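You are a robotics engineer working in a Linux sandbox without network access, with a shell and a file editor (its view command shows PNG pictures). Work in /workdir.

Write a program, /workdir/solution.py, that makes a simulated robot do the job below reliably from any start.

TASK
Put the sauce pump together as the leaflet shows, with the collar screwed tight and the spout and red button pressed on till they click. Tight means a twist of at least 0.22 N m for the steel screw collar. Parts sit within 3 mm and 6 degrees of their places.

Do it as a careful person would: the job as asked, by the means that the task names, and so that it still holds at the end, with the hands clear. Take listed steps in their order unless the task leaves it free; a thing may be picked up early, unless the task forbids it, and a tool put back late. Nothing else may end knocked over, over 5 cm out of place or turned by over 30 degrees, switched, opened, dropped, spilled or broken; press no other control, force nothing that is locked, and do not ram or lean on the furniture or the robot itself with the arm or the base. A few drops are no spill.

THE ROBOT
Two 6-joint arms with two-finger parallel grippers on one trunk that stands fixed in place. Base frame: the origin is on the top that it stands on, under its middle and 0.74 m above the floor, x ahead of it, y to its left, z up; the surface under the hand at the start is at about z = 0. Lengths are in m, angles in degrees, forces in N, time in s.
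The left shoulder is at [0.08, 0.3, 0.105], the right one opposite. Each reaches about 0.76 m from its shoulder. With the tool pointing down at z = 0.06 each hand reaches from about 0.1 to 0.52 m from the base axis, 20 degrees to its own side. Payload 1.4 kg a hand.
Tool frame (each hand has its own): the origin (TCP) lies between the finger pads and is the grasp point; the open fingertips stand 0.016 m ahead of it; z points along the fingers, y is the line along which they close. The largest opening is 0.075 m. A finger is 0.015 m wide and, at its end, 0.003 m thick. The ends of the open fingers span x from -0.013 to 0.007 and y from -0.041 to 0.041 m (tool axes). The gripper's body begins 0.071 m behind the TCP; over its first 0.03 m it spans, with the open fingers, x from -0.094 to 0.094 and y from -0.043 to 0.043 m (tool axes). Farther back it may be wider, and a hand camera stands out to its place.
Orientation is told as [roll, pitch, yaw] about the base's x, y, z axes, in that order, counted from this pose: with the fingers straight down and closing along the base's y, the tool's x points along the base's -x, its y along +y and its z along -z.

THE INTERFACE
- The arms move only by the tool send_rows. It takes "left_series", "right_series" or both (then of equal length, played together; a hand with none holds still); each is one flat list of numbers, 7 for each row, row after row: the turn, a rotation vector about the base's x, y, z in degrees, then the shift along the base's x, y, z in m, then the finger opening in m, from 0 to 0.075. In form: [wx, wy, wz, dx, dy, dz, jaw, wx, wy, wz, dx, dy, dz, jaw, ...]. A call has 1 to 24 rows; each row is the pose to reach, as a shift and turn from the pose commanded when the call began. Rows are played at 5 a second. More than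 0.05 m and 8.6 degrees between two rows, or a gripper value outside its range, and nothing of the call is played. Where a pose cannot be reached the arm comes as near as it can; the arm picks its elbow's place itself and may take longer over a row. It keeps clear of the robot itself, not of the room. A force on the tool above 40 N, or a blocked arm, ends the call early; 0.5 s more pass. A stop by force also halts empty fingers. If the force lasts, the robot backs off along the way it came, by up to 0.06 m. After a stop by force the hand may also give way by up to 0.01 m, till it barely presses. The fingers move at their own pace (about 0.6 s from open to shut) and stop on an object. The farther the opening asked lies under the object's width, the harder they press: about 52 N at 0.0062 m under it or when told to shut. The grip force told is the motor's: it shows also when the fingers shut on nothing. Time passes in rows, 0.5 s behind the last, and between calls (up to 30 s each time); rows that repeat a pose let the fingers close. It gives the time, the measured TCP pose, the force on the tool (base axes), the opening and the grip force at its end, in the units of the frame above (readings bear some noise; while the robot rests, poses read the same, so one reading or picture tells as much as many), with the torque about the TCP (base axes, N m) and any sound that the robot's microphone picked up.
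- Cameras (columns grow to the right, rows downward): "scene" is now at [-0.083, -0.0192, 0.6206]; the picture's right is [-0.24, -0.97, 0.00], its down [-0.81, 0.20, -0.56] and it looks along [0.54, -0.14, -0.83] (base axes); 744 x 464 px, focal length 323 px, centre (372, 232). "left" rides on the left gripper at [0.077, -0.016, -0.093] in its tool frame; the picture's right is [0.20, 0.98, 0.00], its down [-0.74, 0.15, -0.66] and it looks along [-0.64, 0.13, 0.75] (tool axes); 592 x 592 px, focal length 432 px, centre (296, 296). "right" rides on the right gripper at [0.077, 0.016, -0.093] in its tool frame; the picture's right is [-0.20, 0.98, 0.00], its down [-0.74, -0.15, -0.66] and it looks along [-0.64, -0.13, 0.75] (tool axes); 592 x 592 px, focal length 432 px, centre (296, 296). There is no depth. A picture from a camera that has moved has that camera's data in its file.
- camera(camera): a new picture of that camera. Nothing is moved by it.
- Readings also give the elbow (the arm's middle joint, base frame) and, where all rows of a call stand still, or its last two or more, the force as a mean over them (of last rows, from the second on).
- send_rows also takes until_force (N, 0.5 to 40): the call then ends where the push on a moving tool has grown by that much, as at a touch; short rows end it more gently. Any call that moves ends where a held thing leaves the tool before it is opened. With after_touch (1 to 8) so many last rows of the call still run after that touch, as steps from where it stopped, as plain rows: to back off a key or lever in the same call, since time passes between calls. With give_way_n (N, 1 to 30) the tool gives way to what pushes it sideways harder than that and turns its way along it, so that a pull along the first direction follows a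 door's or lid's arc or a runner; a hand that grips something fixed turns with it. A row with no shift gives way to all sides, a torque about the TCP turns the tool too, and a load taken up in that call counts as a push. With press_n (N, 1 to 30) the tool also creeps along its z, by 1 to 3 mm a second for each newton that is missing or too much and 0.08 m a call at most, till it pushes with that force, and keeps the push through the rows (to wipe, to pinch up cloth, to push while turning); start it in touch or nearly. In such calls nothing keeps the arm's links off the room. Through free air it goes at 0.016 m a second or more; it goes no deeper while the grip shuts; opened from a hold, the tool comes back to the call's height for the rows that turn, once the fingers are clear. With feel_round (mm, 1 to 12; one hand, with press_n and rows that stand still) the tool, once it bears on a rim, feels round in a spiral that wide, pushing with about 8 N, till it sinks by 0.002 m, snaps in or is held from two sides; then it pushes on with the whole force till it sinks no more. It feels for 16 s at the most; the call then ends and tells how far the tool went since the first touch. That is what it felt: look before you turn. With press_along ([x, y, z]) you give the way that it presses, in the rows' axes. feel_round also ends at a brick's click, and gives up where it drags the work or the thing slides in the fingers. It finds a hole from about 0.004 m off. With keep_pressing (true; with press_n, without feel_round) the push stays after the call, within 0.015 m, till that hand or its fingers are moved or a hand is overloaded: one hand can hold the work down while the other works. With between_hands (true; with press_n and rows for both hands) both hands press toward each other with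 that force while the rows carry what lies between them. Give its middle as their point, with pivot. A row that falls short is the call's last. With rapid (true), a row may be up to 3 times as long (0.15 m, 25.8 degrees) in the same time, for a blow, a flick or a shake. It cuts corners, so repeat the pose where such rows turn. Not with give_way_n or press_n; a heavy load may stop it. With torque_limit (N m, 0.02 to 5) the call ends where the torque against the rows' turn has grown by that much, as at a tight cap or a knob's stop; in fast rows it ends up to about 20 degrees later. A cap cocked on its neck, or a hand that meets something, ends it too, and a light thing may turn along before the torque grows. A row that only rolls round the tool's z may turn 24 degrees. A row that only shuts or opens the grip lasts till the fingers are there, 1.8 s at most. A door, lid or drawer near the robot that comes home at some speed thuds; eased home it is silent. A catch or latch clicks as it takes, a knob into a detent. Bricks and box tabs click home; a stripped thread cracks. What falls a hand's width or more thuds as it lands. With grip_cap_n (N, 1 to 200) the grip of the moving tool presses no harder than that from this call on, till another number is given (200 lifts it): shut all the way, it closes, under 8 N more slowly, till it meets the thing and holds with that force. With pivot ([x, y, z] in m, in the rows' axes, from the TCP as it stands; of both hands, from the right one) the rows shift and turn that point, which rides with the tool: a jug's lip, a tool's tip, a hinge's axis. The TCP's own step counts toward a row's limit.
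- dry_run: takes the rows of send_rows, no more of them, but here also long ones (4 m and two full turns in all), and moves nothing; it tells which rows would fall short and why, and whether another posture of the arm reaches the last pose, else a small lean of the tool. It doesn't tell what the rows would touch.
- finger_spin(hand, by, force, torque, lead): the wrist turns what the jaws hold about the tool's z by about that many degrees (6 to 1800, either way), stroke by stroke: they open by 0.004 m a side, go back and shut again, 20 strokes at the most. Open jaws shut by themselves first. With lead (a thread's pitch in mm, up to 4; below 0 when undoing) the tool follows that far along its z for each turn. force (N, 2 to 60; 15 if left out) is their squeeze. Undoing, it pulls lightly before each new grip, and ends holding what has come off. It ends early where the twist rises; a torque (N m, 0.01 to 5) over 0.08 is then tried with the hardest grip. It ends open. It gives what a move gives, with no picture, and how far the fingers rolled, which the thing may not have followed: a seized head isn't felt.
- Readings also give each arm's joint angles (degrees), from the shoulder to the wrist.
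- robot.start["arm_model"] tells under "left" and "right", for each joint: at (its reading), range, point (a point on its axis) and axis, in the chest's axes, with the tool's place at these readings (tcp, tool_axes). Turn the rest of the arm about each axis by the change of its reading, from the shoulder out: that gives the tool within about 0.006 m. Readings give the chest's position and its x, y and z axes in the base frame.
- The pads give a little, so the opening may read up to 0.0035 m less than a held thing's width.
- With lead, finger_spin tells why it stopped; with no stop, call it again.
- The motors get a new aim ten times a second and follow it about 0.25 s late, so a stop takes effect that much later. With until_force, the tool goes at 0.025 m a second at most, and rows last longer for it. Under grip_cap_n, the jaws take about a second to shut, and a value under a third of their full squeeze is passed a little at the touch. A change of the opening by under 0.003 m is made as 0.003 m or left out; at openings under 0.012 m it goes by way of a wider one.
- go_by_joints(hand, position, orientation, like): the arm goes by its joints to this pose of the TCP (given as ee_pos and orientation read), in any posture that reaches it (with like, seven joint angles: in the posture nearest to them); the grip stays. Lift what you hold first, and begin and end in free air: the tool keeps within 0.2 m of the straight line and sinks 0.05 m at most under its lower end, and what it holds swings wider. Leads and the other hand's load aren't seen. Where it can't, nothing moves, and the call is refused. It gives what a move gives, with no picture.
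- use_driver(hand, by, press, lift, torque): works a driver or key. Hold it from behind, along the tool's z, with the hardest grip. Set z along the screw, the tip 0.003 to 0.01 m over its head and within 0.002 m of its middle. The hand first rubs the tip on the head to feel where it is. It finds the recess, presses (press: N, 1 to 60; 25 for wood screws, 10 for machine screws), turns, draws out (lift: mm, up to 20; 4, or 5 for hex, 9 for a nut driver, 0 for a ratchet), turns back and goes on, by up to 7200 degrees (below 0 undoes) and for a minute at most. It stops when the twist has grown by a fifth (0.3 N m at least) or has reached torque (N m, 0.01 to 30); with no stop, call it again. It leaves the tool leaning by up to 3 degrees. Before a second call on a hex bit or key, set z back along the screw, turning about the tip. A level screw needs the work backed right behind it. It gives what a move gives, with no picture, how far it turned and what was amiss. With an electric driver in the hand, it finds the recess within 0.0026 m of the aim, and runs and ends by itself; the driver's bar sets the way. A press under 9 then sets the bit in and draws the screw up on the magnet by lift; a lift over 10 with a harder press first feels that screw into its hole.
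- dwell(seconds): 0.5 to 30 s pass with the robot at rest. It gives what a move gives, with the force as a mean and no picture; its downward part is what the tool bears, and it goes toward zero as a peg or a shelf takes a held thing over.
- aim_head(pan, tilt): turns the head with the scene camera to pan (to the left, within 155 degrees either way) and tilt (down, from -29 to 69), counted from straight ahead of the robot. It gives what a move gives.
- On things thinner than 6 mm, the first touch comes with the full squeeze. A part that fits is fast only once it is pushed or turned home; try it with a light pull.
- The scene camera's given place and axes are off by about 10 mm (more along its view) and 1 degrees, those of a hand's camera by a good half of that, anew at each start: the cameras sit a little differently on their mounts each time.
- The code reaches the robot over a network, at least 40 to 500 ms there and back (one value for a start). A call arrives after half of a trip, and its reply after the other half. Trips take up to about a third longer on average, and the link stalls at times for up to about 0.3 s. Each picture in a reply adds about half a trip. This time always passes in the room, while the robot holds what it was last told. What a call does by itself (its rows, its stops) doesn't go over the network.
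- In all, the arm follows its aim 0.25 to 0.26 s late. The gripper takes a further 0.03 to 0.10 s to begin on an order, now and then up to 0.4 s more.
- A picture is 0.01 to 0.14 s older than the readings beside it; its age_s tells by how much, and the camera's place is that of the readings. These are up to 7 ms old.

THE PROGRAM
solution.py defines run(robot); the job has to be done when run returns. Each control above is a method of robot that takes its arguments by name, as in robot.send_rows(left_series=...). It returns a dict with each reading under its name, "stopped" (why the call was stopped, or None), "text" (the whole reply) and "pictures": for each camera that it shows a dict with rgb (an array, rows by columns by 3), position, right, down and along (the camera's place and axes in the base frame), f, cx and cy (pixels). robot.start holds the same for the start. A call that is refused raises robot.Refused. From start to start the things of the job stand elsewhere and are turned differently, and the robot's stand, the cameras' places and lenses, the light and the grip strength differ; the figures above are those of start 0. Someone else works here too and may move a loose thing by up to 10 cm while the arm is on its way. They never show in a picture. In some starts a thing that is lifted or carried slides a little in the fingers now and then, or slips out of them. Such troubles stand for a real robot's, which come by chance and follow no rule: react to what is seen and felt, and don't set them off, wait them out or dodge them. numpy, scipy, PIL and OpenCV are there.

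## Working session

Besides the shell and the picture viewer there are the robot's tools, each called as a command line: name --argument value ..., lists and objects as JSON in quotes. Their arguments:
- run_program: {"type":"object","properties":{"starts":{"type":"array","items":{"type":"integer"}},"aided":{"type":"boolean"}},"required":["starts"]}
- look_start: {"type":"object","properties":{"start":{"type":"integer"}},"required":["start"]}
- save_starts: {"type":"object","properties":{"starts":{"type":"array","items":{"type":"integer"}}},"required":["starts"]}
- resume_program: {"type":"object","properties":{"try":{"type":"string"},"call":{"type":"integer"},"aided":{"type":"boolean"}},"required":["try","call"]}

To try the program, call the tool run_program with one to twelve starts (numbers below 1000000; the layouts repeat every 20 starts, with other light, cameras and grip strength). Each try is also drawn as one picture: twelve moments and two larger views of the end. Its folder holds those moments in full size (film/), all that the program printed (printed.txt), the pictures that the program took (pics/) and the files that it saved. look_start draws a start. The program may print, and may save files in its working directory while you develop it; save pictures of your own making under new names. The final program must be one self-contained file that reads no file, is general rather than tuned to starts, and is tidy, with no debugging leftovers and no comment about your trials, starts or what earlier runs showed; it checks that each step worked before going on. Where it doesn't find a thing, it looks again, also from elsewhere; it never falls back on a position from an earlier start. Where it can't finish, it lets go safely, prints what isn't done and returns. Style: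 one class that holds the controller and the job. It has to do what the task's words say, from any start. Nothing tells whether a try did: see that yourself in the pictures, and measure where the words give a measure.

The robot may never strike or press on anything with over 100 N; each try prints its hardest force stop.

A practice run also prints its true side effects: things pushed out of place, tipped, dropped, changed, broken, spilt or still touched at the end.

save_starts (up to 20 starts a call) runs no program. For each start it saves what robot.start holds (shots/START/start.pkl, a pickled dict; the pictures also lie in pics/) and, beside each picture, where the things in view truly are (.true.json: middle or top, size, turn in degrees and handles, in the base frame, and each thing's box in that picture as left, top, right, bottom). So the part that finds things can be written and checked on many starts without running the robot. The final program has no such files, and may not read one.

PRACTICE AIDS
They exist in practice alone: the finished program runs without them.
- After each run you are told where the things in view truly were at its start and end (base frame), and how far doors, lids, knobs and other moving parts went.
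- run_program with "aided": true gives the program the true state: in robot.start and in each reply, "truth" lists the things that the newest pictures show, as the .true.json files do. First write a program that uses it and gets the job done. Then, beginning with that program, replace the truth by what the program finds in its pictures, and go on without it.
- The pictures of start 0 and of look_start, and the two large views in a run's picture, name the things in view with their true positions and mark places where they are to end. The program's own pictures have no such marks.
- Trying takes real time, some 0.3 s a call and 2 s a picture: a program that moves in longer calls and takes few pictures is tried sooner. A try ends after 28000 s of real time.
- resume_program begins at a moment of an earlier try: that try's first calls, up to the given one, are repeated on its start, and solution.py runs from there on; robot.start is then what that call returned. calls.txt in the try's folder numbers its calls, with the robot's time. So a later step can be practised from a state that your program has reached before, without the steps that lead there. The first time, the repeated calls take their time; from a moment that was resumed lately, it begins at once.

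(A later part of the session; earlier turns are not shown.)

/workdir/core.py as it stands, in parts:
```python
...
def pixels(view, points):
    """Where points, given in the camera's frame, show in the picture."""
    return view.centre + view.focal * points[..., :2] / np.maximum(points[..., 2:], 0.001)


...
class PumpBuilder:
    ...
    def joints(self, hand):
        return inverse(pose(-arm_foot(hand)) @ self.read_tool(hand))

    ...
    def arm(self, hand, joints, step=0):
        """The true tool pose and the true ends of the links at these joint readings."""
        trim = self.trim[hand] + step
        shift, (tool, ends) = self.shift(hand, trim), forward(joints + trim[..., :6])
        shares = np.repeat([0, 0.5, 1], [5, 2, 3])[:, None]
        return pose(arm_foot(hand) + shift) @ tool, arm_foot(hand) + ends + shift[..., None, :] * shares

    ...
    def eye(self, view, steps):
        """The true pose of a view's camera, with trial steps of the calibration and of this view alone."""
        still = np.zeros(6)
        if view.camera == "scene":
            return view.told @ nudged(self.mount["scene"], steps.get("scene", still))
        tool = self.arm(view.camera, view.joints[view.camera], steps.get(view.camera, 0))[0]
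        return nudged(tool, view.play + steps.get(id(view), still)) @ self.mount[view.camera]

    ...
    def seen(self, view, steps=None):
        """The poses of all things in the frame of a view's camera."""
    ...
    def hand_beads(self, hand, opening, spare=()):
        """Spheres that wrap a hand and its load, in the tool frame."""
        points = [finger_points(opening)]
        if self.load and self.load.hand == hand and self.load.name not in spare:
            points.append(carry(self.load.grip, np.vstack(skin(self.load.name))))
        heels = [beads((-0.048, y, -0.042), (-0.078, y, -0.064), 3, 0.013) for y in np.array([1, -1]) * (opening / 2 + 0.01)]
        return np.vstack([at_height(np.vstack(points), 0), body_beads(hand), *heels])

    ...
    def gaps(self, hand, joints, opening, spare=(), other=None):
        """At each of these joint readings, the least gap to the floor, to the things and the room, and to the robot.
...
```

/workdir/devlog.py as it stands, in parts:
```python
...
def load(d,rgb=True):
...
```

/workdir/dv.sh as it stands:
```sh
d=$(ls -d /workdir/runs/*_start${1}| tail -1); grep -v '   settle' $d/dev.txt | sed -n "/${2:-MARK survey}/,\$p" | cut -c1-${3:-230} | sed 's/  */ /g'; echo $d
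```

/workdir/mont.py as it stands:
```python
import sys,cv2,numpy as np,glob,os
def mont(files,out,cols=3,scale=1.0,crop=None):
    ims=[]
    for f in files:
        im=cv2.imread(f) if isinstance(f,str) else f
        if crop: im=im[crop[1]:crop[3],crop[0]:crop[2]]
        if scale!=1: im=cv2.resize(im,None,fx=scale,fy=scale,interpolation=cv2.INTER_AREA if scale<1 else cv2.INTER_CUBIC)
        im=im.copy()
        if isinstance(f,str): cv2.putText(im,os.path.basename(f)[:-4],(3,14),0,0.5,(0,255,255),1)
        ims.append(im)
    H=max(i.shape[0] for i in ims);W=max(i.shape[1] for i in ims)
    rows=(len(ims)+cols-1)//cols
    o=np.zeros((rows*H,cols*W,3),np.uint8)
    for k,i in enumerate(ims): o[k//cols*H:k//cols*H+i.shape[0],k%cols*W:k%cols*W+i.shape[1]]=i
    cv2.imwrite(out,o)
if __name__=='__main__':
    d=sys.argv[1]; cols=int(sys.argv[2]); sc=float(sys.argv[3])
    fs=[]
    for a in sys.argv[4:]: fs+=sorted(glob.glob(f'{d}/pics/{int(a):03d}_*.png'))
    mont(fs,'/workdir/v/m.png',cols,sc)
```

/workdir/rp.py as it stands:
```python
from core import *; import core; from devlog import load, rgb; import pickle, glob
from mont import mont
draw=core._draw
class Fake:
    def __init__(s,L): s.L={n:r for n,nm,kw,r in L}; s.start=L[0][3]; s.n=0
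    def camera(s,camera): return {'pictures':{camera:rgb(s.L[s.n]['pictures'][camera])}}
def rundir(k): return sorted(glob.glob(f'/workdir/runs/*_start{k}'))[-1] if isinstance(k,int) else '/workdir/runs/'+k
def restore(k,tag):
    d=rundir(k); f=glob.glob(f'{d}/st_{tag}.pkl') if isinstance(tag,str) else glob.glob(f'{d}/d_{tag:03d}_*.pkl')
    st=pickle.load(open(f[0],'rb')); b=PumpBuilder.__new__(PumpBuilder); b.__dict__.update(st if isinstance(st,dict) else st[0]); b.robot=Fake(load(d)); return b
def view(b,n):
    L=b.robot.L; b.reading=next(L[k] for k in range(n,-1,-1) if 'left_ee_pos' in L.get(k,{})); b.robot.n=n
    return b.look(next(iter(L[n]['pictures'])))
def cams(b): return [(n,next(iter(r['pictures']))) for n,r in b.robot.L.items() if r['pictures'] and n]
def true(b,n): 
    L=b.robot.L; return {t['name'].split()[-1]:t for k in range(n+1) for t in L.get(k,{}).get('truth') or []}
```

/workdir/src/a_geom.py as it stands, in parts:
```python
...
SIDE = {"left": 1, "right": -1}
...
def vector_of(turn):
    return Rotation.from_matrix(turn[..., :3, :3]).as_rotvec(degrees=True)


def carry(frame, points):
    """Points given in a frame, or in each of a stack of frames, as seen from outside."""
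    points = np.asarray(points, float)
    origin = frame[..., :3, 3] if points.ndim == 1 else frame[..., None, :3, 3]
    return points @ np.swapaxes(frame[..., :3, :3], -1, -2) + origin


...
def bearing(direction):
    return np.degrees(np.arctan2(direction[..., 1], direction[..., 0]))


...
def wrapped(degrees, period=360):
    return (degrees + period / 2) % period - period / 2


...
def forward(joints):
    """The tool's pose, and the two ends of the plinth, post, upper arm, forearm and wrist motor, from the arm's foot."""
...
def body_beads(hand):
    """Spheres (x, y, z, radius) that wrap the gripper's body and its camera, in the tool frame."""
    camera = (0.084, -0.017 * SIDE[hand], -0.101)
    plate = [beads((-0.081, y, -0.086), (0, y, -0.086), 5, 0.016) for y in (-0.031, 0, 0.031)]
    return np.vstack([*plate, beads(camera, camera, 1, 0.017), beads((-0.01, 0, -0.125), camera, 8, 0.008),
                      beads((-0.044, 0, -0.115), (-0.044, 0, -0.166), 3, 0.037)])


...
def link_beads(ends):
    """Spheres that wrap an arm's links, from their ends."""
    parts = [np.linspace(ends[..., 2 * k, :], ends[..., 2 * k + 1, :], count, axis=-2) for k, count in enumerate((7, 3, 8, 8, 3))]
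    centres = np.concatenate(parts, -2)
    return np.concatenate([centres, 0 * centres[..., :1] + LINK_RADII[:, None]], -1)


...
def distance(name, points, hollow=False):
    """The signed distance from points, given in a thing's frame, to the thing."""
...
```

```bash
cd /workdir; for s in 140 141 142 143 144 145 146 147 148 149; do echo == $s; sh dv.sh $s 'MARK survey' 170 | grep -e TROUBLE -e ' align' -e steps -e 'pump missed' -e END -e STOPPED | cut -c1-130; done
```

```text
== 140
[323 654s] STOPPED tcp [ 305.1 -113.2 160.5] F [1. 1.4 0.5] T [-1. -5. -4.] w 47.8 g 52 | stopped in row 19 (right hand): the torq
[327 660s] steps [16. 28. 39. 51.]
[360 716s] align 0.2 0.76 [ -0. 1.1 185.2]
[388 775s] END wall 2344 cpu 138 mem 527
== 141
[322 662s] STOPPED tcp [263. -67.1 158.2] F [ 0. -0.2 1.3] T [ 6. -11. 6.] w 48.2 g 53 | stopped in row 6 (left hand): the torque 
[324 665s] steps [17. 18.]
[336 687s] steps [42. 31. 48. 46.]
[379 767s] align 1.5 0.81 [ 0.2 -0.5 185. ]
[418 831s] END wall 2288 cpu 149 mem 493
== 142
[312 568s] STOPPED tcp [278. 113.9 160.1] F [1.1 2.3 3. ] T [ 1. 16. -8.] w 48.0 g 60 | stopped in row 4 (right hand): the torque 
[315 572s] steps [16. 14. 24.]
[327 592s] STOPPED tcp [283.7 109. 158.1] F [ 0. -4.5 1.1] T [25. 59. 10.] w 48.0 g 60 | stopped in row 3 (right hand): the torque
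[330 596s] steps [30. 43. 52.]
[369 648s] align 0.3 0.86 [ 0.9 1.3 185.2]
[394 687s] END wall 2228 cpu 128 mem 512
== 143
[330 677s] STOPPED tcp [265.1 -26.9 159.4] F [-0.7 1.1 -0.4] T [ 3. 0. -8.] w 47.9 g 50 | stopped in row 5 (right hand): the torqu
[334 683s] steps [15. 30. 45. 50.]
[383 766s] align 0.3 0.85 [ -0.2 -1.4 185.7]
[410 817s] END wall 2373 cpu 174 mem 506
== 144
[344 702s] STOPPED tcp [258.8 -49.6 156.6] F [ 1.3 -0.5 0. ] T [-3. -7. -4.] w 48.0 g 58 | stopped in row 21 (left hand): the torq
[348 708s] steps [26. 33. 41. 41.]
[400 818s] align 0.8 0.79 [ 1. -0.5 184.7]
[434 880s] END wall 2411 cpu 173 mem 511
== 145
[339 746s] STOPPED tcp [289. 61.2 159. ] F [0.1 1.7 1.3] T [ 5. 15. -4.] w 48.1 g 56 | stopped in row 5 (right hand): the torque g
[341 749s] steps [18. 15.]
[354 775s] steps [28. 31. 31. 42. 39.]
[418 886s] align 0.9 0.83 [ -0.5 0.1 185.5]
[452 952s] END wall 2519 cpu 164 mem 541
== 146
[380 686s] STOPPED tcp [319. -97.8 154.3] F [0.7 2.7 0.2] T [-1. -7. -2.] w 47.7 g 59 | stopped in row 3 (left hand): the torque g
[384 691s] steps [28. 35. 42. 39.]
[418 748s] align -3.3 0.89 [ -0.8 -0.1 184.2]
[426 758s] align -0.2 0.89 [ -1.1 -0.3 184.1]
[457 812s] END wall 2330 cpu 168 mem 501
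== 147
[226 383s] STOPPED tcp [ 275.8 -111.7 217.2] F [ 1.7 -0.7 4.5] T [-60. 18. 1.] w 10.5 g 59 | right hand out of reach, approached a
[227 384s] STOPPED tcp [ 276.1 -115.6 218.7] F [ 1.5 -0.9 4. ] T [-54. 16. 4.] w 10.5 g 59 | right hand out of reach, approached a
[228 385s] STOPPED tcp [ 276.3 -117.7 220.1] F [ 2.5 -1.4 3. ] T [-56. 18. 4.] w 10.5 g 59 | right hand out of reach, approached a
[229 386s] STOPPED tcp [ 275.7 -120. 219.8] F [ 2.6 -2.4 3.2] T [-60. 21. 2.] w 10.5 g 59 | right hand out of reach, approached as
[230 387s] STOPPED tcp [ 275.4 -121.1 224.6] F [ 2.3 -0.4 2.4] T [-52. 16. 1.] w 10.5 g 59 | right hand out of reach, approached a
[233 389s] STOPPED tcp [ 274.3 -120.7 224. ] F [ 1.5 -3. 3.2] T [-57. 22. -2.] w 10.5 g 59 | right hand out of reach, approached a
[234 390s] STOPPED tcp [ 274.9 -118.2 225.2] F [ 1.6 -2.3 2.2] T [-52. 17. 3.] w 10.5 g 59 | right hand out of reach, approached a
[235 390s] STOPPED tcp [ 275.6 -117.2 226.5] F [ 1.1 -2.1 2.3] T [-47. 16. -3.] w 10.5 g 59 | right hand out of reach, approached 
[236 391s] STOPPED tcp [ 275.5 -117.2 226.6] F [ 1.8 -1.9 2.3] T [-52. 16. -4.] w 10.5 g 59 | right hand out of reach, approached 
[237 392s] STOPPED tcp [ 275.5 -117.2 226.6] F [ 3.2 -1.7 2.3] T [-50. 17. -1.] w 10.5 g 59 | right hand out of reach, approached 
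[238 393s] STOPPED tcp [ 275.5 -117.2 226.6] F [ 2. -1.6 2.7] T [-51. 19. -2.] w 10.5 g 59 | right hand out of reach, approached a
[239 394s] STOPPED tcp [ 275.3 -117.1 226.4] F [ 1.6 -2.5 1.8] T [-49. 16. 4.] w 10.5 g 59 | right hand out of reach, approached a
[242 395s] STOPPED tcp [ 275.4 -117.4 226.5] F [ 1.5 -1.7 0.2] T [-40. 16. -5.] w 10.5 g 59 | right hand out of reach, approached 
[243 396s] STOPPED tcp [ 274.7 -115.3 225.9] F [ 2.5 -3.1 3. ] T [-59. 23. -3.] w 10.5 g 59 | right hand out of reach, approached 
[244 397s] STOPPED tcp [ 275. -115.7 225.7] F [ 2.3 -1.1 3.1] T [-52. 19. 1.] w 10.5 g 60 | right hand out of reach, approached as
[245 398s] STOPPED tcp [ 274.6 -116. 225. ] F [ 3.3 -1.4 3.6] T [-56. 22. 1.] w 10.5 g 59 | right hand out of reach, approached as
[246 399s] STOPPED tcp [ 274.7 -116. 225. ] F [ 2.2 -1.6 3.5] T [-54. 19. -1.] w 10.5 g 59 | right hand out of reach, approached a
[247 399s] STOPPED tcp [ 274.6 -116. 224.8] F [ 2.2 -1.4 2.6] T [-52. 19. -4.] w 10.5 g 59 | right hand out of reach, approached a
[248 400s] STOPPED tcp [ 274.9 -115.4 223.6] F [ 3. -2.8 3.3] T [-52. 21. -3.] w 10.5 g 59 | right hand out of reach, approached a
[251 402s] STOPPED tcp [ 275.5 -115.1 224.1] F [ 2.3 -1.3 3.4] T [-58. 22. -3.] w 10.5 g 59 | right hand out of reach, approached 
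[253 404s] STOPPED tcp [ 274.8 -115.3 225. ] F [ 2.4 -0.7 2.7] T [-56. 19. -2.] w 10.5 g 59 | right hand out of reach, approached 
[254 404s] STOPPED tcp [ 274.7 -114.7 224.8] F [ 2.1 -0.1 3.1] T [-53. 18. -4.] w 10.5 g 59 | right hand out of reach, approached 
[258 410s] STOPPED tcp [ 271.9 -116.2 220.4] F [ 2.5 -1.4 2.9] T [-55. 19. 0.] w 10.5 g 59 | right hand out of reach, approached a
[433 764s] STOPPED tcp [ 291.9 -109.8 152.8] F [ 0.9 -2.5 1.6] T [-4. -7. 2.] w 47.9 g 59 | stopped in row 6 (left hand): the torq
[434 766s] steps [21.]
[442 782s] STOPPED tcp [ 284. -111. 157.2] F [ 0.6 1. -0.5] T [-1. -3. 1.] w 47.9 g 59 | stopped in row 3 (left hand): the torque 
[445 786s] steps [23. 38. 45.]
[497 871s] align -0.8 0.85 [ -1.6 0.7 184.3]
[573 980s] END wall 2564 cpu 221 mem 618
== 148
[113 226s] pump missed 0.98 34.0 [ 6.5 -3.2 -0. ]
[331 646s] steps [5.]
[343 670s] STOPPED tcp [ 342.8 -112.5 159.1] F [0.8 1.3 1.1] T [ 5. 11. -3.] w 48.1 g 53 | stopped in row 21 (right hand): the tor
[348 676s] steps [22. 18. 29. 67. 30.]
[357 693s] steps [39. 43.]
[405 765s] align 0.7 0.81 [ 0.1 -0.4 184.9]
[440 819s] END wall 2342 cpu 201 mem 494
== 149
[367 650s] STOPPED tcp [ 276.3 -124.4 157.2] F [2. 0.6 0.2] T [-4. -8. 6.] w 48.1 g 55 | stopped in row 7 (left hand): the torque 
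[373 657s] steps [31. 40. 32. 35. 47. 58.]
[431 772s] align -0.8 0.75 [ 3. -1. 183.6]
[459 820s] END wall 2353 cpu 164 mem 498
```

```bash
cd /workdir && export OMP_NUM_THREADS=1 OPENBLAS_NUM_THREADS=1 && sh dv.sh 147 'MARK spring' 330 | sed -n '1,14p' ; cat > t1.py <<'E'
from rp import *
import sys
for f in sorted(glob.glob('runs/041_*/d_*_align.pkl'))+sorted(glob.glob('runs/03[78]_*/d_*_align.pkl')):
    k,n=f.split('/')[1],int(f.split('/')[2][2:5]); b=restore(k,n); t=true(b,n); e=true(b,max(b.robot.L))
    y=lambda nm: bearing(b.things[nm][:3,0])
    print(k,n,'est-true jar %.1f lid %.1f spout %.1f'%(wrapped(y('jar')-t['jar']['yaw'],180),wrapped(y('lid')-t['lid']['yaw'],180),wrapped(y('spout')-t['spout']['yaw'],180)),
      '| true lid-jar %.0f spout-jar %.0f  end spout-jar %.0f'%(wrapped(t['lid']['yaw']-t['jar']['yaw'],180),wrapped(t['spout']['yaw']-t['jar']['yaw']),wrapped(e['spout']['yaw']-e['jar']['yaw'])))
E
python3 t1.py
```

```text
[210 351s] MARK spring wall 881 cpu 122 mem 618
[210 351s] take piston right 0.25 lean 95 False
[214 360s] find collar scene 0 False
[214 360s] seen 1.0 [0.5 0.5 0.2] [ 0.2 -0. 0. 0.1 0. -0.1 -0.9 -1.2 0.9]
[217 365s] shut tcp [474.2 -68.5 54. ] F [-0.6 -0.2 0.1] T [-1. -2. 1.] w 10.5 g 59 | 
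[219 372s] watch left 0.93 -100.0 50.0 0.3 0.98
[223 376s] sight grip [ 0.8 -0.2 -2.3] [ 0.1 -0.5 -0. ] jar [-0.5 0.5] tool [ 0.6 -1.3 -1.3] [86 70 0 58 0 42] at [ -1. 4.4 165.8]
[226 383s] STOPPED tcp [ 275.8 -111.7 217.2] F [ 1.7 -0.7 4.5] T [-60. 18. 1.] w 10.5 g 59 | right hand out of reach, approached as far as the arm can: row 2 (row 2: joint 4 at its end (1 is at the shoulder); short by 0.005 m and 4.0 degrees)
[227 384s] STOPPED tcp [ 276.1 -115.6 218.7] F [ 1.5 -0.9 4. ] T [-54. 16. 4.] w 10.5 g 59 | right hand out of reach, approached as far as the arm can: row 2 (row 2: joint 4 at its end (1 is at the shoulder); short by 0.005 m and 3.0 degrees)
[228 385s] STOPPED tcp [ 276.3 -117.7 220.1] F [ 2.5 -1.4 3. ] T [-56. 18. 4.] w 10.5 g 59 | right hand out of reach, approached as far as the arm can: row 2 (row 2: joint 4 at its end (1 is at the shoulder); short by 0.004 m and 2.0 degrees)
[229 386s] STOPPED tcp [ 275.7 -120. 219.8] F [ 2.6 -2.4 3.2] T [-60. 21. 2.] w 10.5 g 59 | right hand out of reach, approached as far as the arm can: row 2 (row 2: joint 4 at its end (1 is at the shoulder); short by 0.005 m and 2.0 degrees)
[230 387s] STOPPED tcp [ 275.4 -121.1 224.6] F [ 2.3 -0.4 2.4] T [-52. 16. 1.] w 10.5 g 59 | right hand out of reach, approached as far as the arm can: row 2 (row 2: joint 4 at its end (1 is at the shoulder); short by 0.005 m and 2.0 degrees)
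[232 387s] sight grip [-0. -0. -0.] [0. 0. 0.] jar [0.3 0.4] tool [-1. -0.3 -0. ] [92 60 30 55 30 42] at [ -7. 1. 149.9]
[233 389s] STOPPED tcp [ 274.3 -120.7 224. ] F [ 1.5 -3. 3.2] T [-57. 22. -2.] w 10.5 g 59 | right hand out of reach, approached as far as the arm can: row 2 (row 2: joint 4 at its end (1 is at the shoulder); short by 0.006 m and 1.0 degrees)
041_start140 360 est-true jar -2.4 lid -0.3 spout -0.2 | true lid-jar -2 spout-jar -2  end spout-jar -3
041_start141 379 est-true jar -2.3 lid -0.1 spout 0.3 | true lid-jar -2 spout-jar -1  end spout-jar -1
041_start142 369 est-true jar 0.8 lid -0.3 spout 0.1 | true lid-jar 0 spout-jar 1  end spout-jar 1
041_start143 383 est-true jar -0.6 lid -0.4 spout 0.6 | true lid-jar -1 spout-jar -1  end spout-jar 1
041_start144 400 est-true jar -1.2 lid -1.0 spout 0.5 | true lid-jar -1 spout-jar -1  end spout-jar -1
041_start145 418 est-true jar -3.3 lid -0.5 spout -0.4 | true lid-jar -2 spout-jar -2  end spout-jar -3
041_start146 418 est-true jar -0.6 lid 0.4 spout 0.1 | true lid-jar -2 spout-jar -4  end spout-jar -1
041_start146 426 est-true jar -0.4 lid 0.5 spout 0.4 | true lid-jar -2 spout-jar -1  end spout-jar -1
041_start147 497 est-true jar -2.8 lid -0.5 spout 0.4 | true lid-jar -2 spout-jar -4  end spout-jar -4
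041_start148 405 est-true jar -2.1 lid 0.5 spout 0.6 | true lid-jar -2 spout-jar -2  end spout-jar -2
041_start149 431 est-true jar 0.2 lid -0.7 spout -0.7 | true lid-jar -2 spout-jar 0  end spout-jar 1
037_start100 447 est-true jar -2.2 lid -0.3 spout 0.5 | true lid-jar -2 spout-jar -3  end spout-jar -3
037_start101 421 est-true jar -2.0 lid 0.1 spout 0.4 | true lid-jar -2 spout-jar -2  end spout-jar -2
037_start103 379 est-true jar -2.1 lid 0.1 spout -0.1 | true lid-jar -2 spout-jar -2  end spout-jar -2
037_start104 469 est-true jar -2.6 lid -0.6 spout 0.2 | true lid-jar -2 spout-jar -2  end spout-jar -1
037_start106 367 est-true jar -2.5 lid -0.3 spout 0.4 | true lid-jar -2 spout-jar -2  end spout-jar -2
037_start108 416 est-true jar 0.1 lid -0.1 spout 0.2 | true lid-jar 0 spout-jar 0  end spout-jar 0
037_start116 408 est-true jar -1.4 lid 0.5 spout 1.0 | true lid-jar -2 spout-jar -1  end spout-jar 1
037_start117 403 est-true jar -1.7 lid 0.8 spout 2.3 | true lid-jar -2 spout-jar -3  end spout-jar -3
037_start119 451 est-true jar -1.2 lid -0.5 spout 1.7 | true lid-jar -1 spout-jar 0  end spout-jar -1
038_start102 378 est-true jar -1.7 lid -0.2 spout -0.5 | true lid-jar -2 spout-jar -1  end spout-jar -2
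038_start105 385 est-true jar -1.0 lid -1.6 spout 0.9 | true lid-jar -2 spout-jar -1  end spout-jar -2
038_start109 561 est-true jar -2.5 lid 0.1 spout 0.6 | true lid-jar -2 spout-jar -2  end spout-jar -2
038_start110 372 est-true jar -1.2 lid -0.5 spout 0.0 | true lid-jar -2 spout-jar -2  end spout-jar -2
038_start111 489 est-true jar -2.3 lid -0.3 spout 0.1 | true lid-jar -2 spout-jar -2  end spout-jar -2
038_start112 422 est-true jar -3.1 lid 0.1 spout -0.1 | true lid-jar -2 spout-jar -3  end spout-jar -3
038_start113 408 est-true jar -2.2 lid 0.0 spout 0.1 | true lid-jar -2 spout-jar -3  end spout-jar -3
038_start114 413 est-true jar 1.0 lid 0.0 spout 0.5 | true lid-jar -2 spout-jar -1  end spout-jar -2
038_start118 342 est-true jar -1.2 lid -0.3 spout -0.0 | true lid-jar -2 spout-jar -1  end spout-jar -1
038_start127 639 est-true jar -1.9 lid -0.7 spout 0.7 | true lid-jar -1 spout-jar 2  end spout-jar -1
038_start127 648 est-true jar -2.2 lid -0.8 spout 0.2 | true lid-jar -1 spout-jar -2  end spout-jar -1
```

```bash
cd /workdir && export OMP_NUM_THREADS=1 OPENBLAS_NUM_THREADS=1 && sh dv.sh 147 'MARK spring' 190 | grep -v 'STOPPED' | sed -n '7,24p'; cat > t1.py <<'E'
from rp import *
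b=restore(147,'spring'); L=b.robot.L
print([j['range'] for j in L[0]['arm_model']['right']['joints']] if 'joints' in L[0]['arm_model']['right'] else L[0]['arm_model']['right'])
for n in (219,226,230,239,258):
    b.reading=L[n]; print(n,L[n]['right_joint angles'],b.joints('right'))
E
python3 t1.py; sh dv.sh 147 'MARK spout' 150 | grep -v ' 0 False' | head -30
```

```text
[223 376s] sight grip [ 0.8 -0.2 -2.3] [ 0.1 -0.5 -0. ] jar [-0.5 0.5] tool [ 0.6 -1.3 -1.3] [86 70 0 58 0 42] at [ -1. 4.4 165.8]
[232 387s] sight grip [-0. -0. -0.] [0. 0. 0.] jar [0.3 0.4] tool [-1. -0.3 -0. ] [92 60 30 55 30 42] at [ -7. 1. 149.9]
[241 394s] sight grip [-0. -0. 0.1] [-0. -0.2 -0. ] jar [-0.3 1. ] tool [-0.2 -0.4 0.5] [92 67 42 61 42 44] at [ -5.2 -1.9 152.5]
[250 400s] sight grip [ 0.1 0. -0.1] [-0. -0. -0.] jar [-0.1 0.4] tool [ 0.6 -0.2 0.3] [93 62 53 53 53 42] at [ -5. -2.3 149.3]
[258 410s] lower [ -2.3 0.1 145.8][2.8 5.8] tcp [ 271.9 -116.2 220.4] F [ 2.5 -1.4 2.9] T [-55. 19. 0.] w 10.5 g 59 | right hand out of reach, approached as far as the arm can: row 11
[261 412s] sight grip [-0.1 0. 0. ] [-0. 0.3 -0. ] jar [ 0.3 -0. ] tool [-1.9 -0.9 -2.5] [82 85 0 48 0 41] at [ 5.2 -1.4 182. ]
[266 417s] sight grip [-0.1 -0. 0.2] [ 0. -0.2 0. ] jar [-0.3 0.4] tool [1.3 0.6 1.2] [87 77 40 61 40 44] at [ 1.3 -2.2 151.7]
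[271 421s] sight grip [ 0.1 0. -0.2] [0. 0.2 0. ] jar [-0. -0.1] tool [-0.1 0.2 0.7] [89 80 49 58 49 42] at [ 2.9 -0.6 151.1]
[275 424s] sight grip [ 0. 0. -0.1] [-0. -0. -0.] jar [-0. -0.2] tool [-0.3 0.1 -0. ] [87 82 58 54 58 41] at [ 2.3 0.6 150.6]
[278 431s] lower [ 0.5 0.4 137.3][-0.2 0.2] tcp [ 277.1 -113.5 213.2] F [ 0.3 -0.6 0.4] T [-2. -2. 3.] w 10.5 g 58 | 
[279 433s] lower [ 0.3 1.3 119.2][-0.2 0.2] tcp [ 276.5 -114. 195.1] F [-0.2 0.2 -0.5] T [1. 4. 3.] w 10.5 g 59 | 
[283 436s] inspect piston 0.99 127.0 [ -0.5 1.2 117.6] 0.4 label 0.14
[283 436s] MARK piston wall 1103 cpu 134 mem 618
[283 436s] take collar right 0.95 lean 35 False
[287 448s] seen 0.82 [0.5 1. 0. ] [-0.1 0.1 0.2 0.3 0.3 0.2 -1.4 0.1 -1.5]
[290 453s] shut tcp [ 298. -439.4 32.3] F [-0.8 0.5 0.2] T [5. 2. 1.] w 47.9 g 59 | 
[292 458s] watch left 0.96 -80.0 50.0 0.3 0.88
[296 462s] sight grip [ 0.1 -0.1 -0. ] [ 0.2 0.1 -0.1] jar [ 0.6 -0.6] tool [-0.2 -0.8 1. ] [78 56 88 87 82 67] at [ -0.6 -0.5 218.8]
{'at': [0.35, 26.63, 0.0, 71.67, 83.73, 89.79, 0.54], 'range': [[-148.0, 173.0], [-88.0, 118.0], [0.0, 0.0], [2.0, 175.0], [-88.0, 88.0], [2.0, 178.0], [-118.0, 118.0]], 'point': [[0.06, -0.3, -0.0409], [0.08, -0.2999, 0.0], [0.08, -0.2999, 0.0], [0.1983, -0.2991, 0.236], [0.4494, -0.2976, 0.2601], [0.4863, -0.2974, 0.1847], [0.4456, -0.2975, 0.1508]], 'axis': [[0.0, 0.0, 1.0], [-0.0061, 1.0, 0.0], [0.0, 0.0, 0.0], [-0.0061, 1.0, 0.0], [-0.0061, 1.0, 0.0], [-0.9994, -0.0061, 0.0353], [-0.0353, 0.0035, -0.9994]], 'slides': [False, False, False, False, False, False, False], 'tcp': [0.397, -0.2969, 0.0215], 'tool_axes': [[-0.9994, 0.0033, 0.0353], [0.0034, 1.0, 0.0033], [-0.0353, 0.0035, -0.9994]]}
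219 [70.5, -32.0, 0.0, 154.1, -43.0, 157.9, -12.8] [ 70.6 -32.1  64.2 -43.  -67.9 -12.8]
226 [71.0, -19.9, 0.0, 162.1, -74.7, 155.6, -26.0] [ 71.  -20.   72.1 -74.4 -65.5 -25.8]
230 [70.4, -22.8, 0.0, 162.6, -74.5, 156.2, -24.5] [ 70.4 -22.7  72.6 -74.7 -66.2 -24.6]
239 [70.4, -21.9, 0.0, 162.2, -75.3, 155.3, -24.8] [ 70.4 -21.8  72.2 -75.6 -65.3 -25. ]
258 [71.1, -22.5, 0.0, 164.0, -75.2, 154.3, -23.2] [ 71.  -22.6  74.  -75.2 -64.3 -23.2]
[497 871s] MARK spout wall 2352 cpu 203 mem 618
[497 871s] take button right 0.09 lean 20 [ 22. -27.1]
[501 881s] seen 0.92 [ 0.5 -1. 0.4] [ 0. -0.1 0.1 0.1 -0. 0.1 1.1 -1.1 -0.2]
[505 888s] shut tcp [ 149.2 -214.8 29.8] F [ 0.3 -0.3 -0.1] T [ 0. -1. 0.] w 38.8 g 59 | 
[509 895s] down tcp [ 225.2 -268.9 33.8] F [1. 0.4 3.2] T [-2. 0. 0.] w 38.8 g 60 | 
[510 896s] relaxed tcp [ 225.6 -268.3 34.7] F [ 1. 0.5 -0.8] T [-2. -2. -4.] w 38.8 g 59 | 
[512 899s] take button left 0.52 lean 55 False
[517 911s] seen 0.83 [0.1 3.7 0. ] [-0.4 0.2 0.3 0.4 0.1 0.2 -0.4 0.9 -1.5]
[522 919s] shut tcp [ 216.5 -258.2 28. ] F [ 0.2 -1.1 0.3] T [-2. 1. 4.] w 38.8 g 59 | 
[528 928s] sight grip [ 1.7 -0.4 -3.5] [-0.1 -0.7 0.5] jar [-0.1 0.1] tool [-2.1 -1.2 -1.3] [74 0 79 74 80 79] at [ 1.3 4.8 241.8]
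[531 933s] sight grip [-0.1 0. 0.1] [ 0. -0.2 -0. ] jar [-0.1 -0.1] tool [ 0.4 0.1 -0.7] [78 0 82 58 84 77] at [ 0.4 0.9 220.7]
[536 937s] sight grip [ 0.2 -0.1 -0.2] [ 0. 0.3 -0. ] jar [ 0. -0.1] tool [ 1. -0.1 0.2] [75 0 81 52 84 77] at [ 0.7 1.1 223.2]
[541 941s] sight grip [ 0.2 -0. -0.1] [0. 0.3 0. ] jar [ 0. -0.2] tool [ 0.5 0.8 -0.1] [74 0 82 53 84 78] at [ 2.3 1. 220.6]
[543 946s] lower [ -3.4 1.3 217.5][1.5 0.4] tcp [ 284.9 -110.4 244.7] F [ 0.9 -0.4 1.7] T [ 1. -2. 1.] w 38.8 g 59 | 
[546 947s] sight grip [-0.2 0.1 0.1] [-0. -0.2 0. ] jar [0.2 0.2] tool [ 0.2 -1. 0.3] [78 0 82 69 85 81] at [ -1.5 2.8 221.2]
[549 950s] sight grip [-0.1 0. 0.1] [ 0. 0. -0.] jar [-0.1 -0.1] tool [ 0.8 -0.3 -0.5] [78 0 83 0 87 82] at [ -2.9 3. 221.7]
[557 957s] sight grip [ 0.6 -0.1 -0.3] [ 0.1 1.2 -0.1] jar [ 0. -0.1] tool [-0.4 -0. 0.2] [71 0 82 0 87 82] at [ -1.5 4.7 222.1]
[562 961s] sight grip [-0.9 0.2 0.4] [-0.1 -1.7 0.1] jar [-0.1 0.1] tool [-1.5 -0.7 -0.4] [78 0 82 0 86 82] at [ -3.2 4.4 222.7]
[566 968s] lower [ -1.7 0.8 212.1][0.7 0.5] tcp [ 284.5 -108.3 239.3] F [0. 0.1 1. ] T [3. 1. 2.] w 38.8 g 59 | 
[567 970s] push 6 [ -0.1 1.8 209.5] tcp [ 283.1 -107.3 236.7] F [-0.3 0.1 6.9] T [ 2. -4. 0.] w 38.8 g 59 | 
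[568 972s] push 12 [ 1.5 3.4 205.5] tcp [ 281.1 -106.6 232.8] F [ 0. 0.2 12.7] T [-2. -8. -2.] w 38.8 g 59 | heard: snap
[571 976s] MARK button wall 2558 cpu 220 mem 618
[572 980s] MARK hands wall 2562 cpu 221 mem 618
[573 980s] TRUE jar [0.286, -0.11, 0.068] yaw 115.0 tilt 0 [0.012, 0.124]
[573 980s] TRUE lid [0.286, -0.11, 0.133] yaw -67.0 tilt 0 [0.116, 0.15]
[573 980s] TRUE piston [0.286, -0.11, 0.17] yaw -150.0 tilt 0 [0.13, 0.21]
[573 980s] TRUE collar [0.286, -0.11, 0.15] yaw 40.0 tilt 0 [0.137, 0.163]
[573 980s] TRUE spout [0.315, -0.099, 0.213] yaw 111.0 tilt 0 [0.196, 0.23]
[573 980s] TRUE button [0.286, -0.11, 0.23] yaw 144.0 tilt 0 [0.222, 0.237]
[573 980s] END wall 2564 cpu 221 mem 618
```

```bash
cd /workdir && export OMP_NUM_THREADS=1 OPENBLAS_NUM_THREADS=1 && cat > t1.py <<'E'
from rp import *
b=restore(147,'spring'); L=b.robot.L; print(b.calibrated)
b.reading=L[230]; j=b.joints('right'); tool,ends=b.arm('right',j); lb=link_beads(ends)
hb=b.hand_beads('right',.01); c=carry(tool,hb[:,:3]); d=cdist(c,lb[18:26,:3])-hb[:,3:]-lb[18:26,3]
print((d.min(0)*1000).round(), hb[d.min(1).argmin()]*1000)
for d in sorted(glob.glob('runs/03[4-9]_*')+glob.glob('runs/041_*')):
    try: L=load(d)
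    except Exception: continue
    for h in SIDE:
        J=np.array([r[h+'_joint angles']+[n] for n,nm,kw,r in L if h+'_joint angles' in r]); k=J[:,4].argmin()
        if J[k,4]<-62: print(d,h,J[k], [r['text'].count('out of reach') for n,nm,kw,r in L if n==J[k,7]])
E
python3 t1.py
```

```text
{'left': array([-0.6,  0.1, -0.2, -0.8,  2.4,  1.2, -0. ,  0. , -0. ]), 'right': array([ 0.4, -0.2, -0.1, -4.2, -1.9, -2.4,  0. , -0. ,  0. ])}
[187. 154. 122.  90.  60.  32.  10.  -3.] [ -44.    0. -166.   37.]
runs/038_start109 left [ 60.2   5.3   0.  137.5 -63.4  84.8   4.2 257. ] [0]
runs/041_start140 left [ 61.5   6.3   0.  140.4 -66.7 100.   -1.5 116. ] [0]
runs/041_start145 right [ 45.8   2.3   0.  153.1 -87.5  65.1  13.4 172. ] [0]
runs/041_start147 right [ 71.6 -19.    0.  162.1 -76.7 155.  -29.2 224. ] [0]
```

```bash
cd /workdir && export OMP_NUM_THREADS=1 OPENBLAS_NUM_THREADS=1 && cat > t1.py <<'E'
from rp import *
rows=[]
for d in sorted(glob.glob('runs/03[7-9]_*')+glob.glob('runs/041_*')):
    try: L=load(d); st=pickle.load(open(d+'/st_survey.pkl','rb'))
    except Exception: continue
    for h in SIDE:
        R=[(n,r) for n,nm,kw,r in L if h+'_joint angles' in r and nm!='camera']
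        J=np.array([r[h+'_joint angles'] for n,r in R])[:,[0,1,3,4,5,6]]*(1,1,1,1,-1,1)+(0,0,-90,0,90,0)
        T=np.array([norm(r[h+'_wrist_torque']) for n,r in R])
        tool,ends=forward(J+st['calibrated'][h][:6]); hb=body_beads(h); lb=link_beads(ends)[:,18:26]
        c=carry(tool,hb[:,:3]); g=(norm(c[:,:,None]-lb[:,None,:,:3],axis=-1)-hb[None,:,3:]-lb[:,None,:,3]).min(1)
        for k in range(len(J)): rows.append((g[k,-1],g[k,-2],g[k,-3],T[k],*J[k,3:],int(d[-3:]),R[k][0]))
rows=np.array(rows); rows[:,:4]*=1000; np.save('/tmp/rows.npy',rows)
for col in (0,1):
    o=rows[np.argsort(rows[:,col])]; seen={}
    for r in o:
        if r[7] not in seen: seen[r[7]]=1; print(r)
        if len(seen)>5: break
    print()
E
python3 t1.py
```

```text
[ -3.   19.8  48.4  57.4  58.7  70.9 101.2 144.   83. ]
[ -3.   15.2  41.2  43.6  62.  -64.3 -89.2 118.  114. ]
[ -3.   17.4  44.6  22.4  66.7  64.9  96.1 109.  327. ]
[ -2.9  11.   34.6 636.  -74.4 -66.3 -25.  147.  229. ]
[ -2.9  26.8  59.   41.2  38.8  43.9  88.1 119.  129. ]
[ -2.8  26.4  58.4  28.3  41.1 -32.5 -91.8 127.  254. ]

[ -2.7   6.4  27.1  44.7 -87.5  24.9  13.4 145.  172. ]
[ -2.7   6.4  27.1  24.5  84.   46.3 -58.9 141.   55. ]
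[ -2.7   7.4  28.7  24.5  84.5 -23.3  39.8 111.  254. ]
[ -2.7   7.4  28.7  30.   80.9   1.4   1.5 106.    1. ]
[ -2.7   7.4  28.8  10.   80.9   1.4   0.8 146.    1. ]
[ -2.7   7.7  29.2  22.4  77.5   0.5   0.2 118.    7. ]
```

```bash
cd /workdir && export OMP_NUM_THREADS=1 OPENBLAS_NUM_THREADS=1 && cat > t1.py <<'E'
from rp import *
np.set_printoptions(precision=2)
def tq(b,h):
    r=b.reading; j=b.joints(h); t=forward(j+np.eye(7)[:,1:]/100)[0]
    v=(t[1:,:3,3]-t[0,:3,3])*100*57.3; w=vector_of(t[1:]@inv(t[0]))*100
    return v@np.array(r[h+'_contact_force'])+w@np.array(r[h+'_wrist_torque'])
b=restore(147,'spring'); L=b.robot.L
for n in (219,224,225,226,227,230,237,258,259): b.reading=L[n]; print(n,b.joints('right').round(1),tq(b,'right'), L[n]['text'][-150:] if n in (224,225) else '')
b=restore(145,'spring'); L=b.robot.L
for n in (171,172,173): 
    b.reading=L[n]
    if 'right_ee_pos' in L[n]: print(n,b.joints('right').round(1),tq(b,'right'))
print(b.calibrated)
rows=np.load('/tmp/rows.npy'); r=rows[rows[:,4]<-55]; print(np.unique((r[:,4:7]/5).round()*5,axis=0).tolist())
E
python3 t1.py; ls runs/041_start147/d_2[23]*jpg
```

```text
219 [ 70.6 -32.1  64.2 -43.  -67.9 -12.8] [ 0.43  0.01 -0.4  -0.12  0.28  0.07] 
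224 [ 71.6 -18.9  72.1 -76.9 -65.  -29.4] [-1.15 -1.37 -1.61 -0.4   0.08 -0.73] f: [90.0, -20.0]
chest position: [-0.0001, -0.0001, 0.105]
chest axes: [[1.0, 0.0, 0.0], [0.0, 1.0, 0.0], [0.0, 0.0, 1.0]]
head pan, tilt: [0.0, 55.0]
225 [ 71.5 -19.1  72.1 -75.2 -65.  -29. ] [-0.69 -1.59 -1.89 -0.42  0.23 -0.92] 0, -10.0]
chest position: [-0.0001, -0.0001, 0.105]
chest axes: [[1.0, 0.0, 0.0001], [0.0, 1.0, 0.0], [-0.0001, 0.0, 1.0]]
head pan, tilt: [0.0, 55.0]
226 [ 71.  -20.   72.1 -74.4 -65.5 -25.8] [-0.48 -0.46 -0.84  0.03  0.18 -0.63] 
227 [ 70.7 -21.   72.2 -73.9 -66.1 -25.1] [-0.45 -0.42 -0.71  0.04  0.16 -0.57] 
230 [ 70.4 -22.7  72.6 -74.7 -66.2 -24.6] [-0.51  0.03 -0.31  0.24  0.12 -0.53] 
237 [ 70.3 -21.8  72.2 -75.6 -65.3 -24.8] [-1.01 -0.07 -0.17  0.22 -0.11 -0.57] 
258 [ 71.  -22.6  74.  -75.2 -64.3 -23.2] [-0.8  -0.15 -0.32  0.18 -0.05 -0.6 ] 
259 [ 69.5 -33.8  66.3 -52.2 -66.2  -8. ] [0.6  0.5  0.38 0.19 0.19 0.08] 
171 [ 45.9   1.3  62.9 -85.9  25.5  13. ] [-0.09 -0.3  -0.35 -0.2  -0.06 -0.02]
172 [ 45.8   2.2  63.1 -87.3  24.9  13.4] [ 0.06 -0.78 -0.59 -0.42 -0.01  0.  ]
{'left': array([-0.17,  0.39, -0.06, -0.21, -0.17,  0.49,  0.  ,  0.  , -0.  ]), 'right': array([ 0.53, -0.09, -0.01, -0.27, -2.21, -2.99,  0.  , -0.  ,  0.  ])}
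[[-90.0, 25.0, 15.0], [-85.0, 25.0, 10.0], [-85.0, 25.0, 15.0], [-80.0, 25.0, 10.0], [-75.0, -65.0, -30.0], [-75.0, -65.0, -25.0], [-75.0, 25.0, 10.0], [-70.0, 25.0, 10.0], [-65.0, -10.0, -0.0], [-65.0, 5.0, 5.0], [-65.0, 25.0, 10.0], [-60.0, -10.0, 0.0], [-60.0, -0.0, -5.0], [-60.0, 5.0, 0.0], [-60.0, 5.0, 5.0], [-60.0, 10.0, 5.0], [-55.0, -10.0, 0.0], [-55.0, 5.0, 0.0]]
runs/041_start147/d_223_sight_piston.jpg
runs/041_start147/d_232_sight_piston.jpg
```

```bash
cd /workdir && export OMP_NUM_THREADS=1 OPENBLAS_NUM_THREADS=1 && cat > t1.py <<'E'
from rp import *
np.set_printoptions(precision=0)
b=restore(147,'spring'); L=b.robot.L; b.reading=L[230]; j=b.joints('right'); tool,ends=b.arm('right',j); lb=link_beads(ends)
hb=body_beads('right'); c=carry(tool,hb[:,:3]); d=cdist(c,lb[:,:3])-hb[:,3:]-lb[:,3]
for k in range(len(hb)): print(hb[k]*1000, d[k,:26].argmin(), round(d[k,:26].min()*1000))
print(carry(inv(tool),lb[10:26,:3])*1000)
print(b.gaps('right',j[None],.01)*1000)
E
python3 t1.py
```

```text
[-81. -31. -86.  16.] 24 71
[-61. -31. -86.  16.] 25 66
[-40. -31. -86.  16.] 25 60
[-20. -31. -86.  16.] 25 57
[  0. -31. -86.  16.] 25 58
[-81.   0. -86.  16.] 25 86
[-61.   0. -86.  16.] 25 77
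[-40.   0. -86.  16.] 25 72
[-20.   0. -86.  16.] 25 69
[  0.   0. -86.  16.] 25 70
[-81.  31. -86.  16.] 25 102
[-61.  31. -86.  16.] 25 94
[-40.  31. -86.  16.] 25 89
[-20.  31. -86.  16.] 25 87
[  0.  31. -86.  16.] 25 87
[  84.   17. -101.   17.] 25 100
[ -10.    0. -125.    8.] 25 45
[   3.    2. -122.    8.] 25 51
[  17.    5. -118.    8.] 25 58
[  30.    7. -115.    8.] 25 66
[  44.   10. -111.    8.] 25 76
[  57.   12. -108.    8.] 25 86
[  71.   15. -104.    8.] 25 97
[  84.   17. -101.    8.] 25 109
[ -44.    0. -115.   37.] 25 28
[ -44.    0. -140.   37.] 25 10
[ -44.    0. -166.   37.] 25 -3
[[  75. -156. -229.]
 [  40. -169. -229.]
 [   4. -182. -228.]
 [ -32. -195. -228.]
 [ -68. -208. -227.]
 [-104. -220. -227.]
 [-140. -233. -226.]
 [-176. -246. -225.]
 [-210. -202. -203.]
 [-182. -182. -202.]
 [-154. -162. -200.]
 [-126. -142. -199.]
 [ -98. -122. -198.]
 [ -70. -102. -197.]
 [ -42.  -81. -196.]
 [ -14.  -61. -195.]]
[[100.]
 [ 11.]
 [ 57.]]
```

View /workdir/runs/041_start147/d_232_sight_piston.jpg

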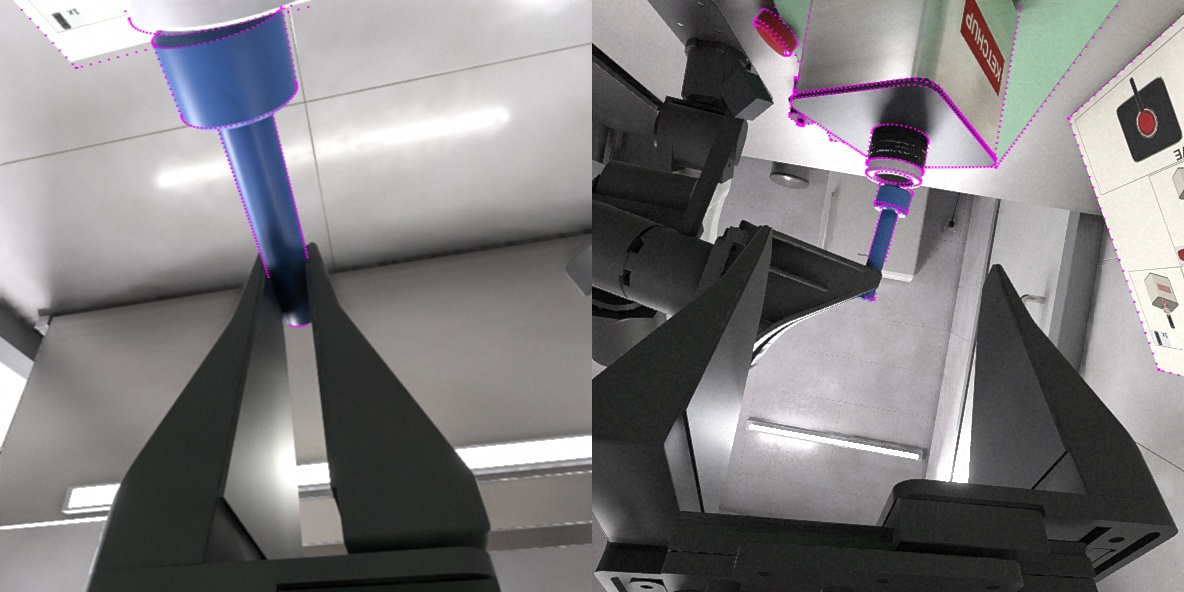

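```bash
cd /workdir && export OMP_NUM_THREADS=1 OPENBLAS_NUM_THREADS=1 && cat > t1.py <<'E'
from rp import *
np.set_printoptions(precision=0)
ims=[]
for n in (223,232):
    b=restore(147,n); v=view(b,n); sc=3
    im=cv2.resize((255*(v.rgb[:,:,::-1]/255)**.5).astype(np.uint8),None,fx=sc,fy=sc,interpolation=cv2.INTER_CUBIC)
    tool,ends=b.arm('right',b.joints('right')); hb=body_beads('right'); c=carry(inv(b.eye(v,{}))@tool,hb[:,:3])
    for p,q,r in list(zip(pixels(v,c),c,hb[:,3]))[15:]: cv2.circle(im,(p*sc).astype(int),int(sc*v.focal*r/q[2]),(0,255,255),1)
    ims.append(im[:900,:750])
    print(n,carry(tool,hb[15,:3])*1000,{k:round(1000*distance(k,carry(inv(f)@tool,hb[15:16,:3]))[0]) for k,f in b.things.items()})
cv2.imwrite('v/m.png',np.hstack(ims))
L=b.robot.L
for n in (219,224,225,226,240,258,262,275): t=true(b,n); print(n,t['jar']['centre'],t['jar']['yaw'],t['jar']['tilt'],t['lid']['centre'],t['lid']['tilt'])
E
python3 t1.py
```

```text
223 [ 181. -102.  149.] {'board': 137, 'leaflet': 321, 'button': 159, 'rest': 178, 'spout': 249, 'jar': 46, 'lid': 42, 'barrel': 88, 'ball': 124, 'spring': 98, 'collar': 352}
232 [ 190. -105.  124.] {'board': 112, 'leaflet': 302, 'button': 140, 'rest': 162, 'spout': 235, 'jar': 32, 'lid': 29, 'barrel': 83, 'ball': 103, 'spring': 87, 'collar': 340}
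219 [0.288, -0.112, 0.068] 120.0 0 [0.287, -0.112, 0.133] 0
224 [0.288, -0.112, 0.068] 120.0 0 [0.287, -0.112, 0.133] 0
225 [0.288, -0.112, 0.068] 120.0 0 [0.287, -0.112, 0.133] 0
226 [0.288, -0.112, 0.068] 120.0 0 [0.287, -0.112, 0.133] 0
240 [0.288, -0.112, 0.068] 120.0 0 [0.288, -0.112, 0.133] 0
258 [0.288, -0.112, 0.068] 120.0 0 [0.288, -0.112, 0.133] 0
262 [0.288, -0.112, 0.068] 120.0 0 [0.288, -0.112, 0.133] 0
275 [0.288, -0.112, 0.068] 120.0 0 [0.288, -0.112, 0.133] 0
```

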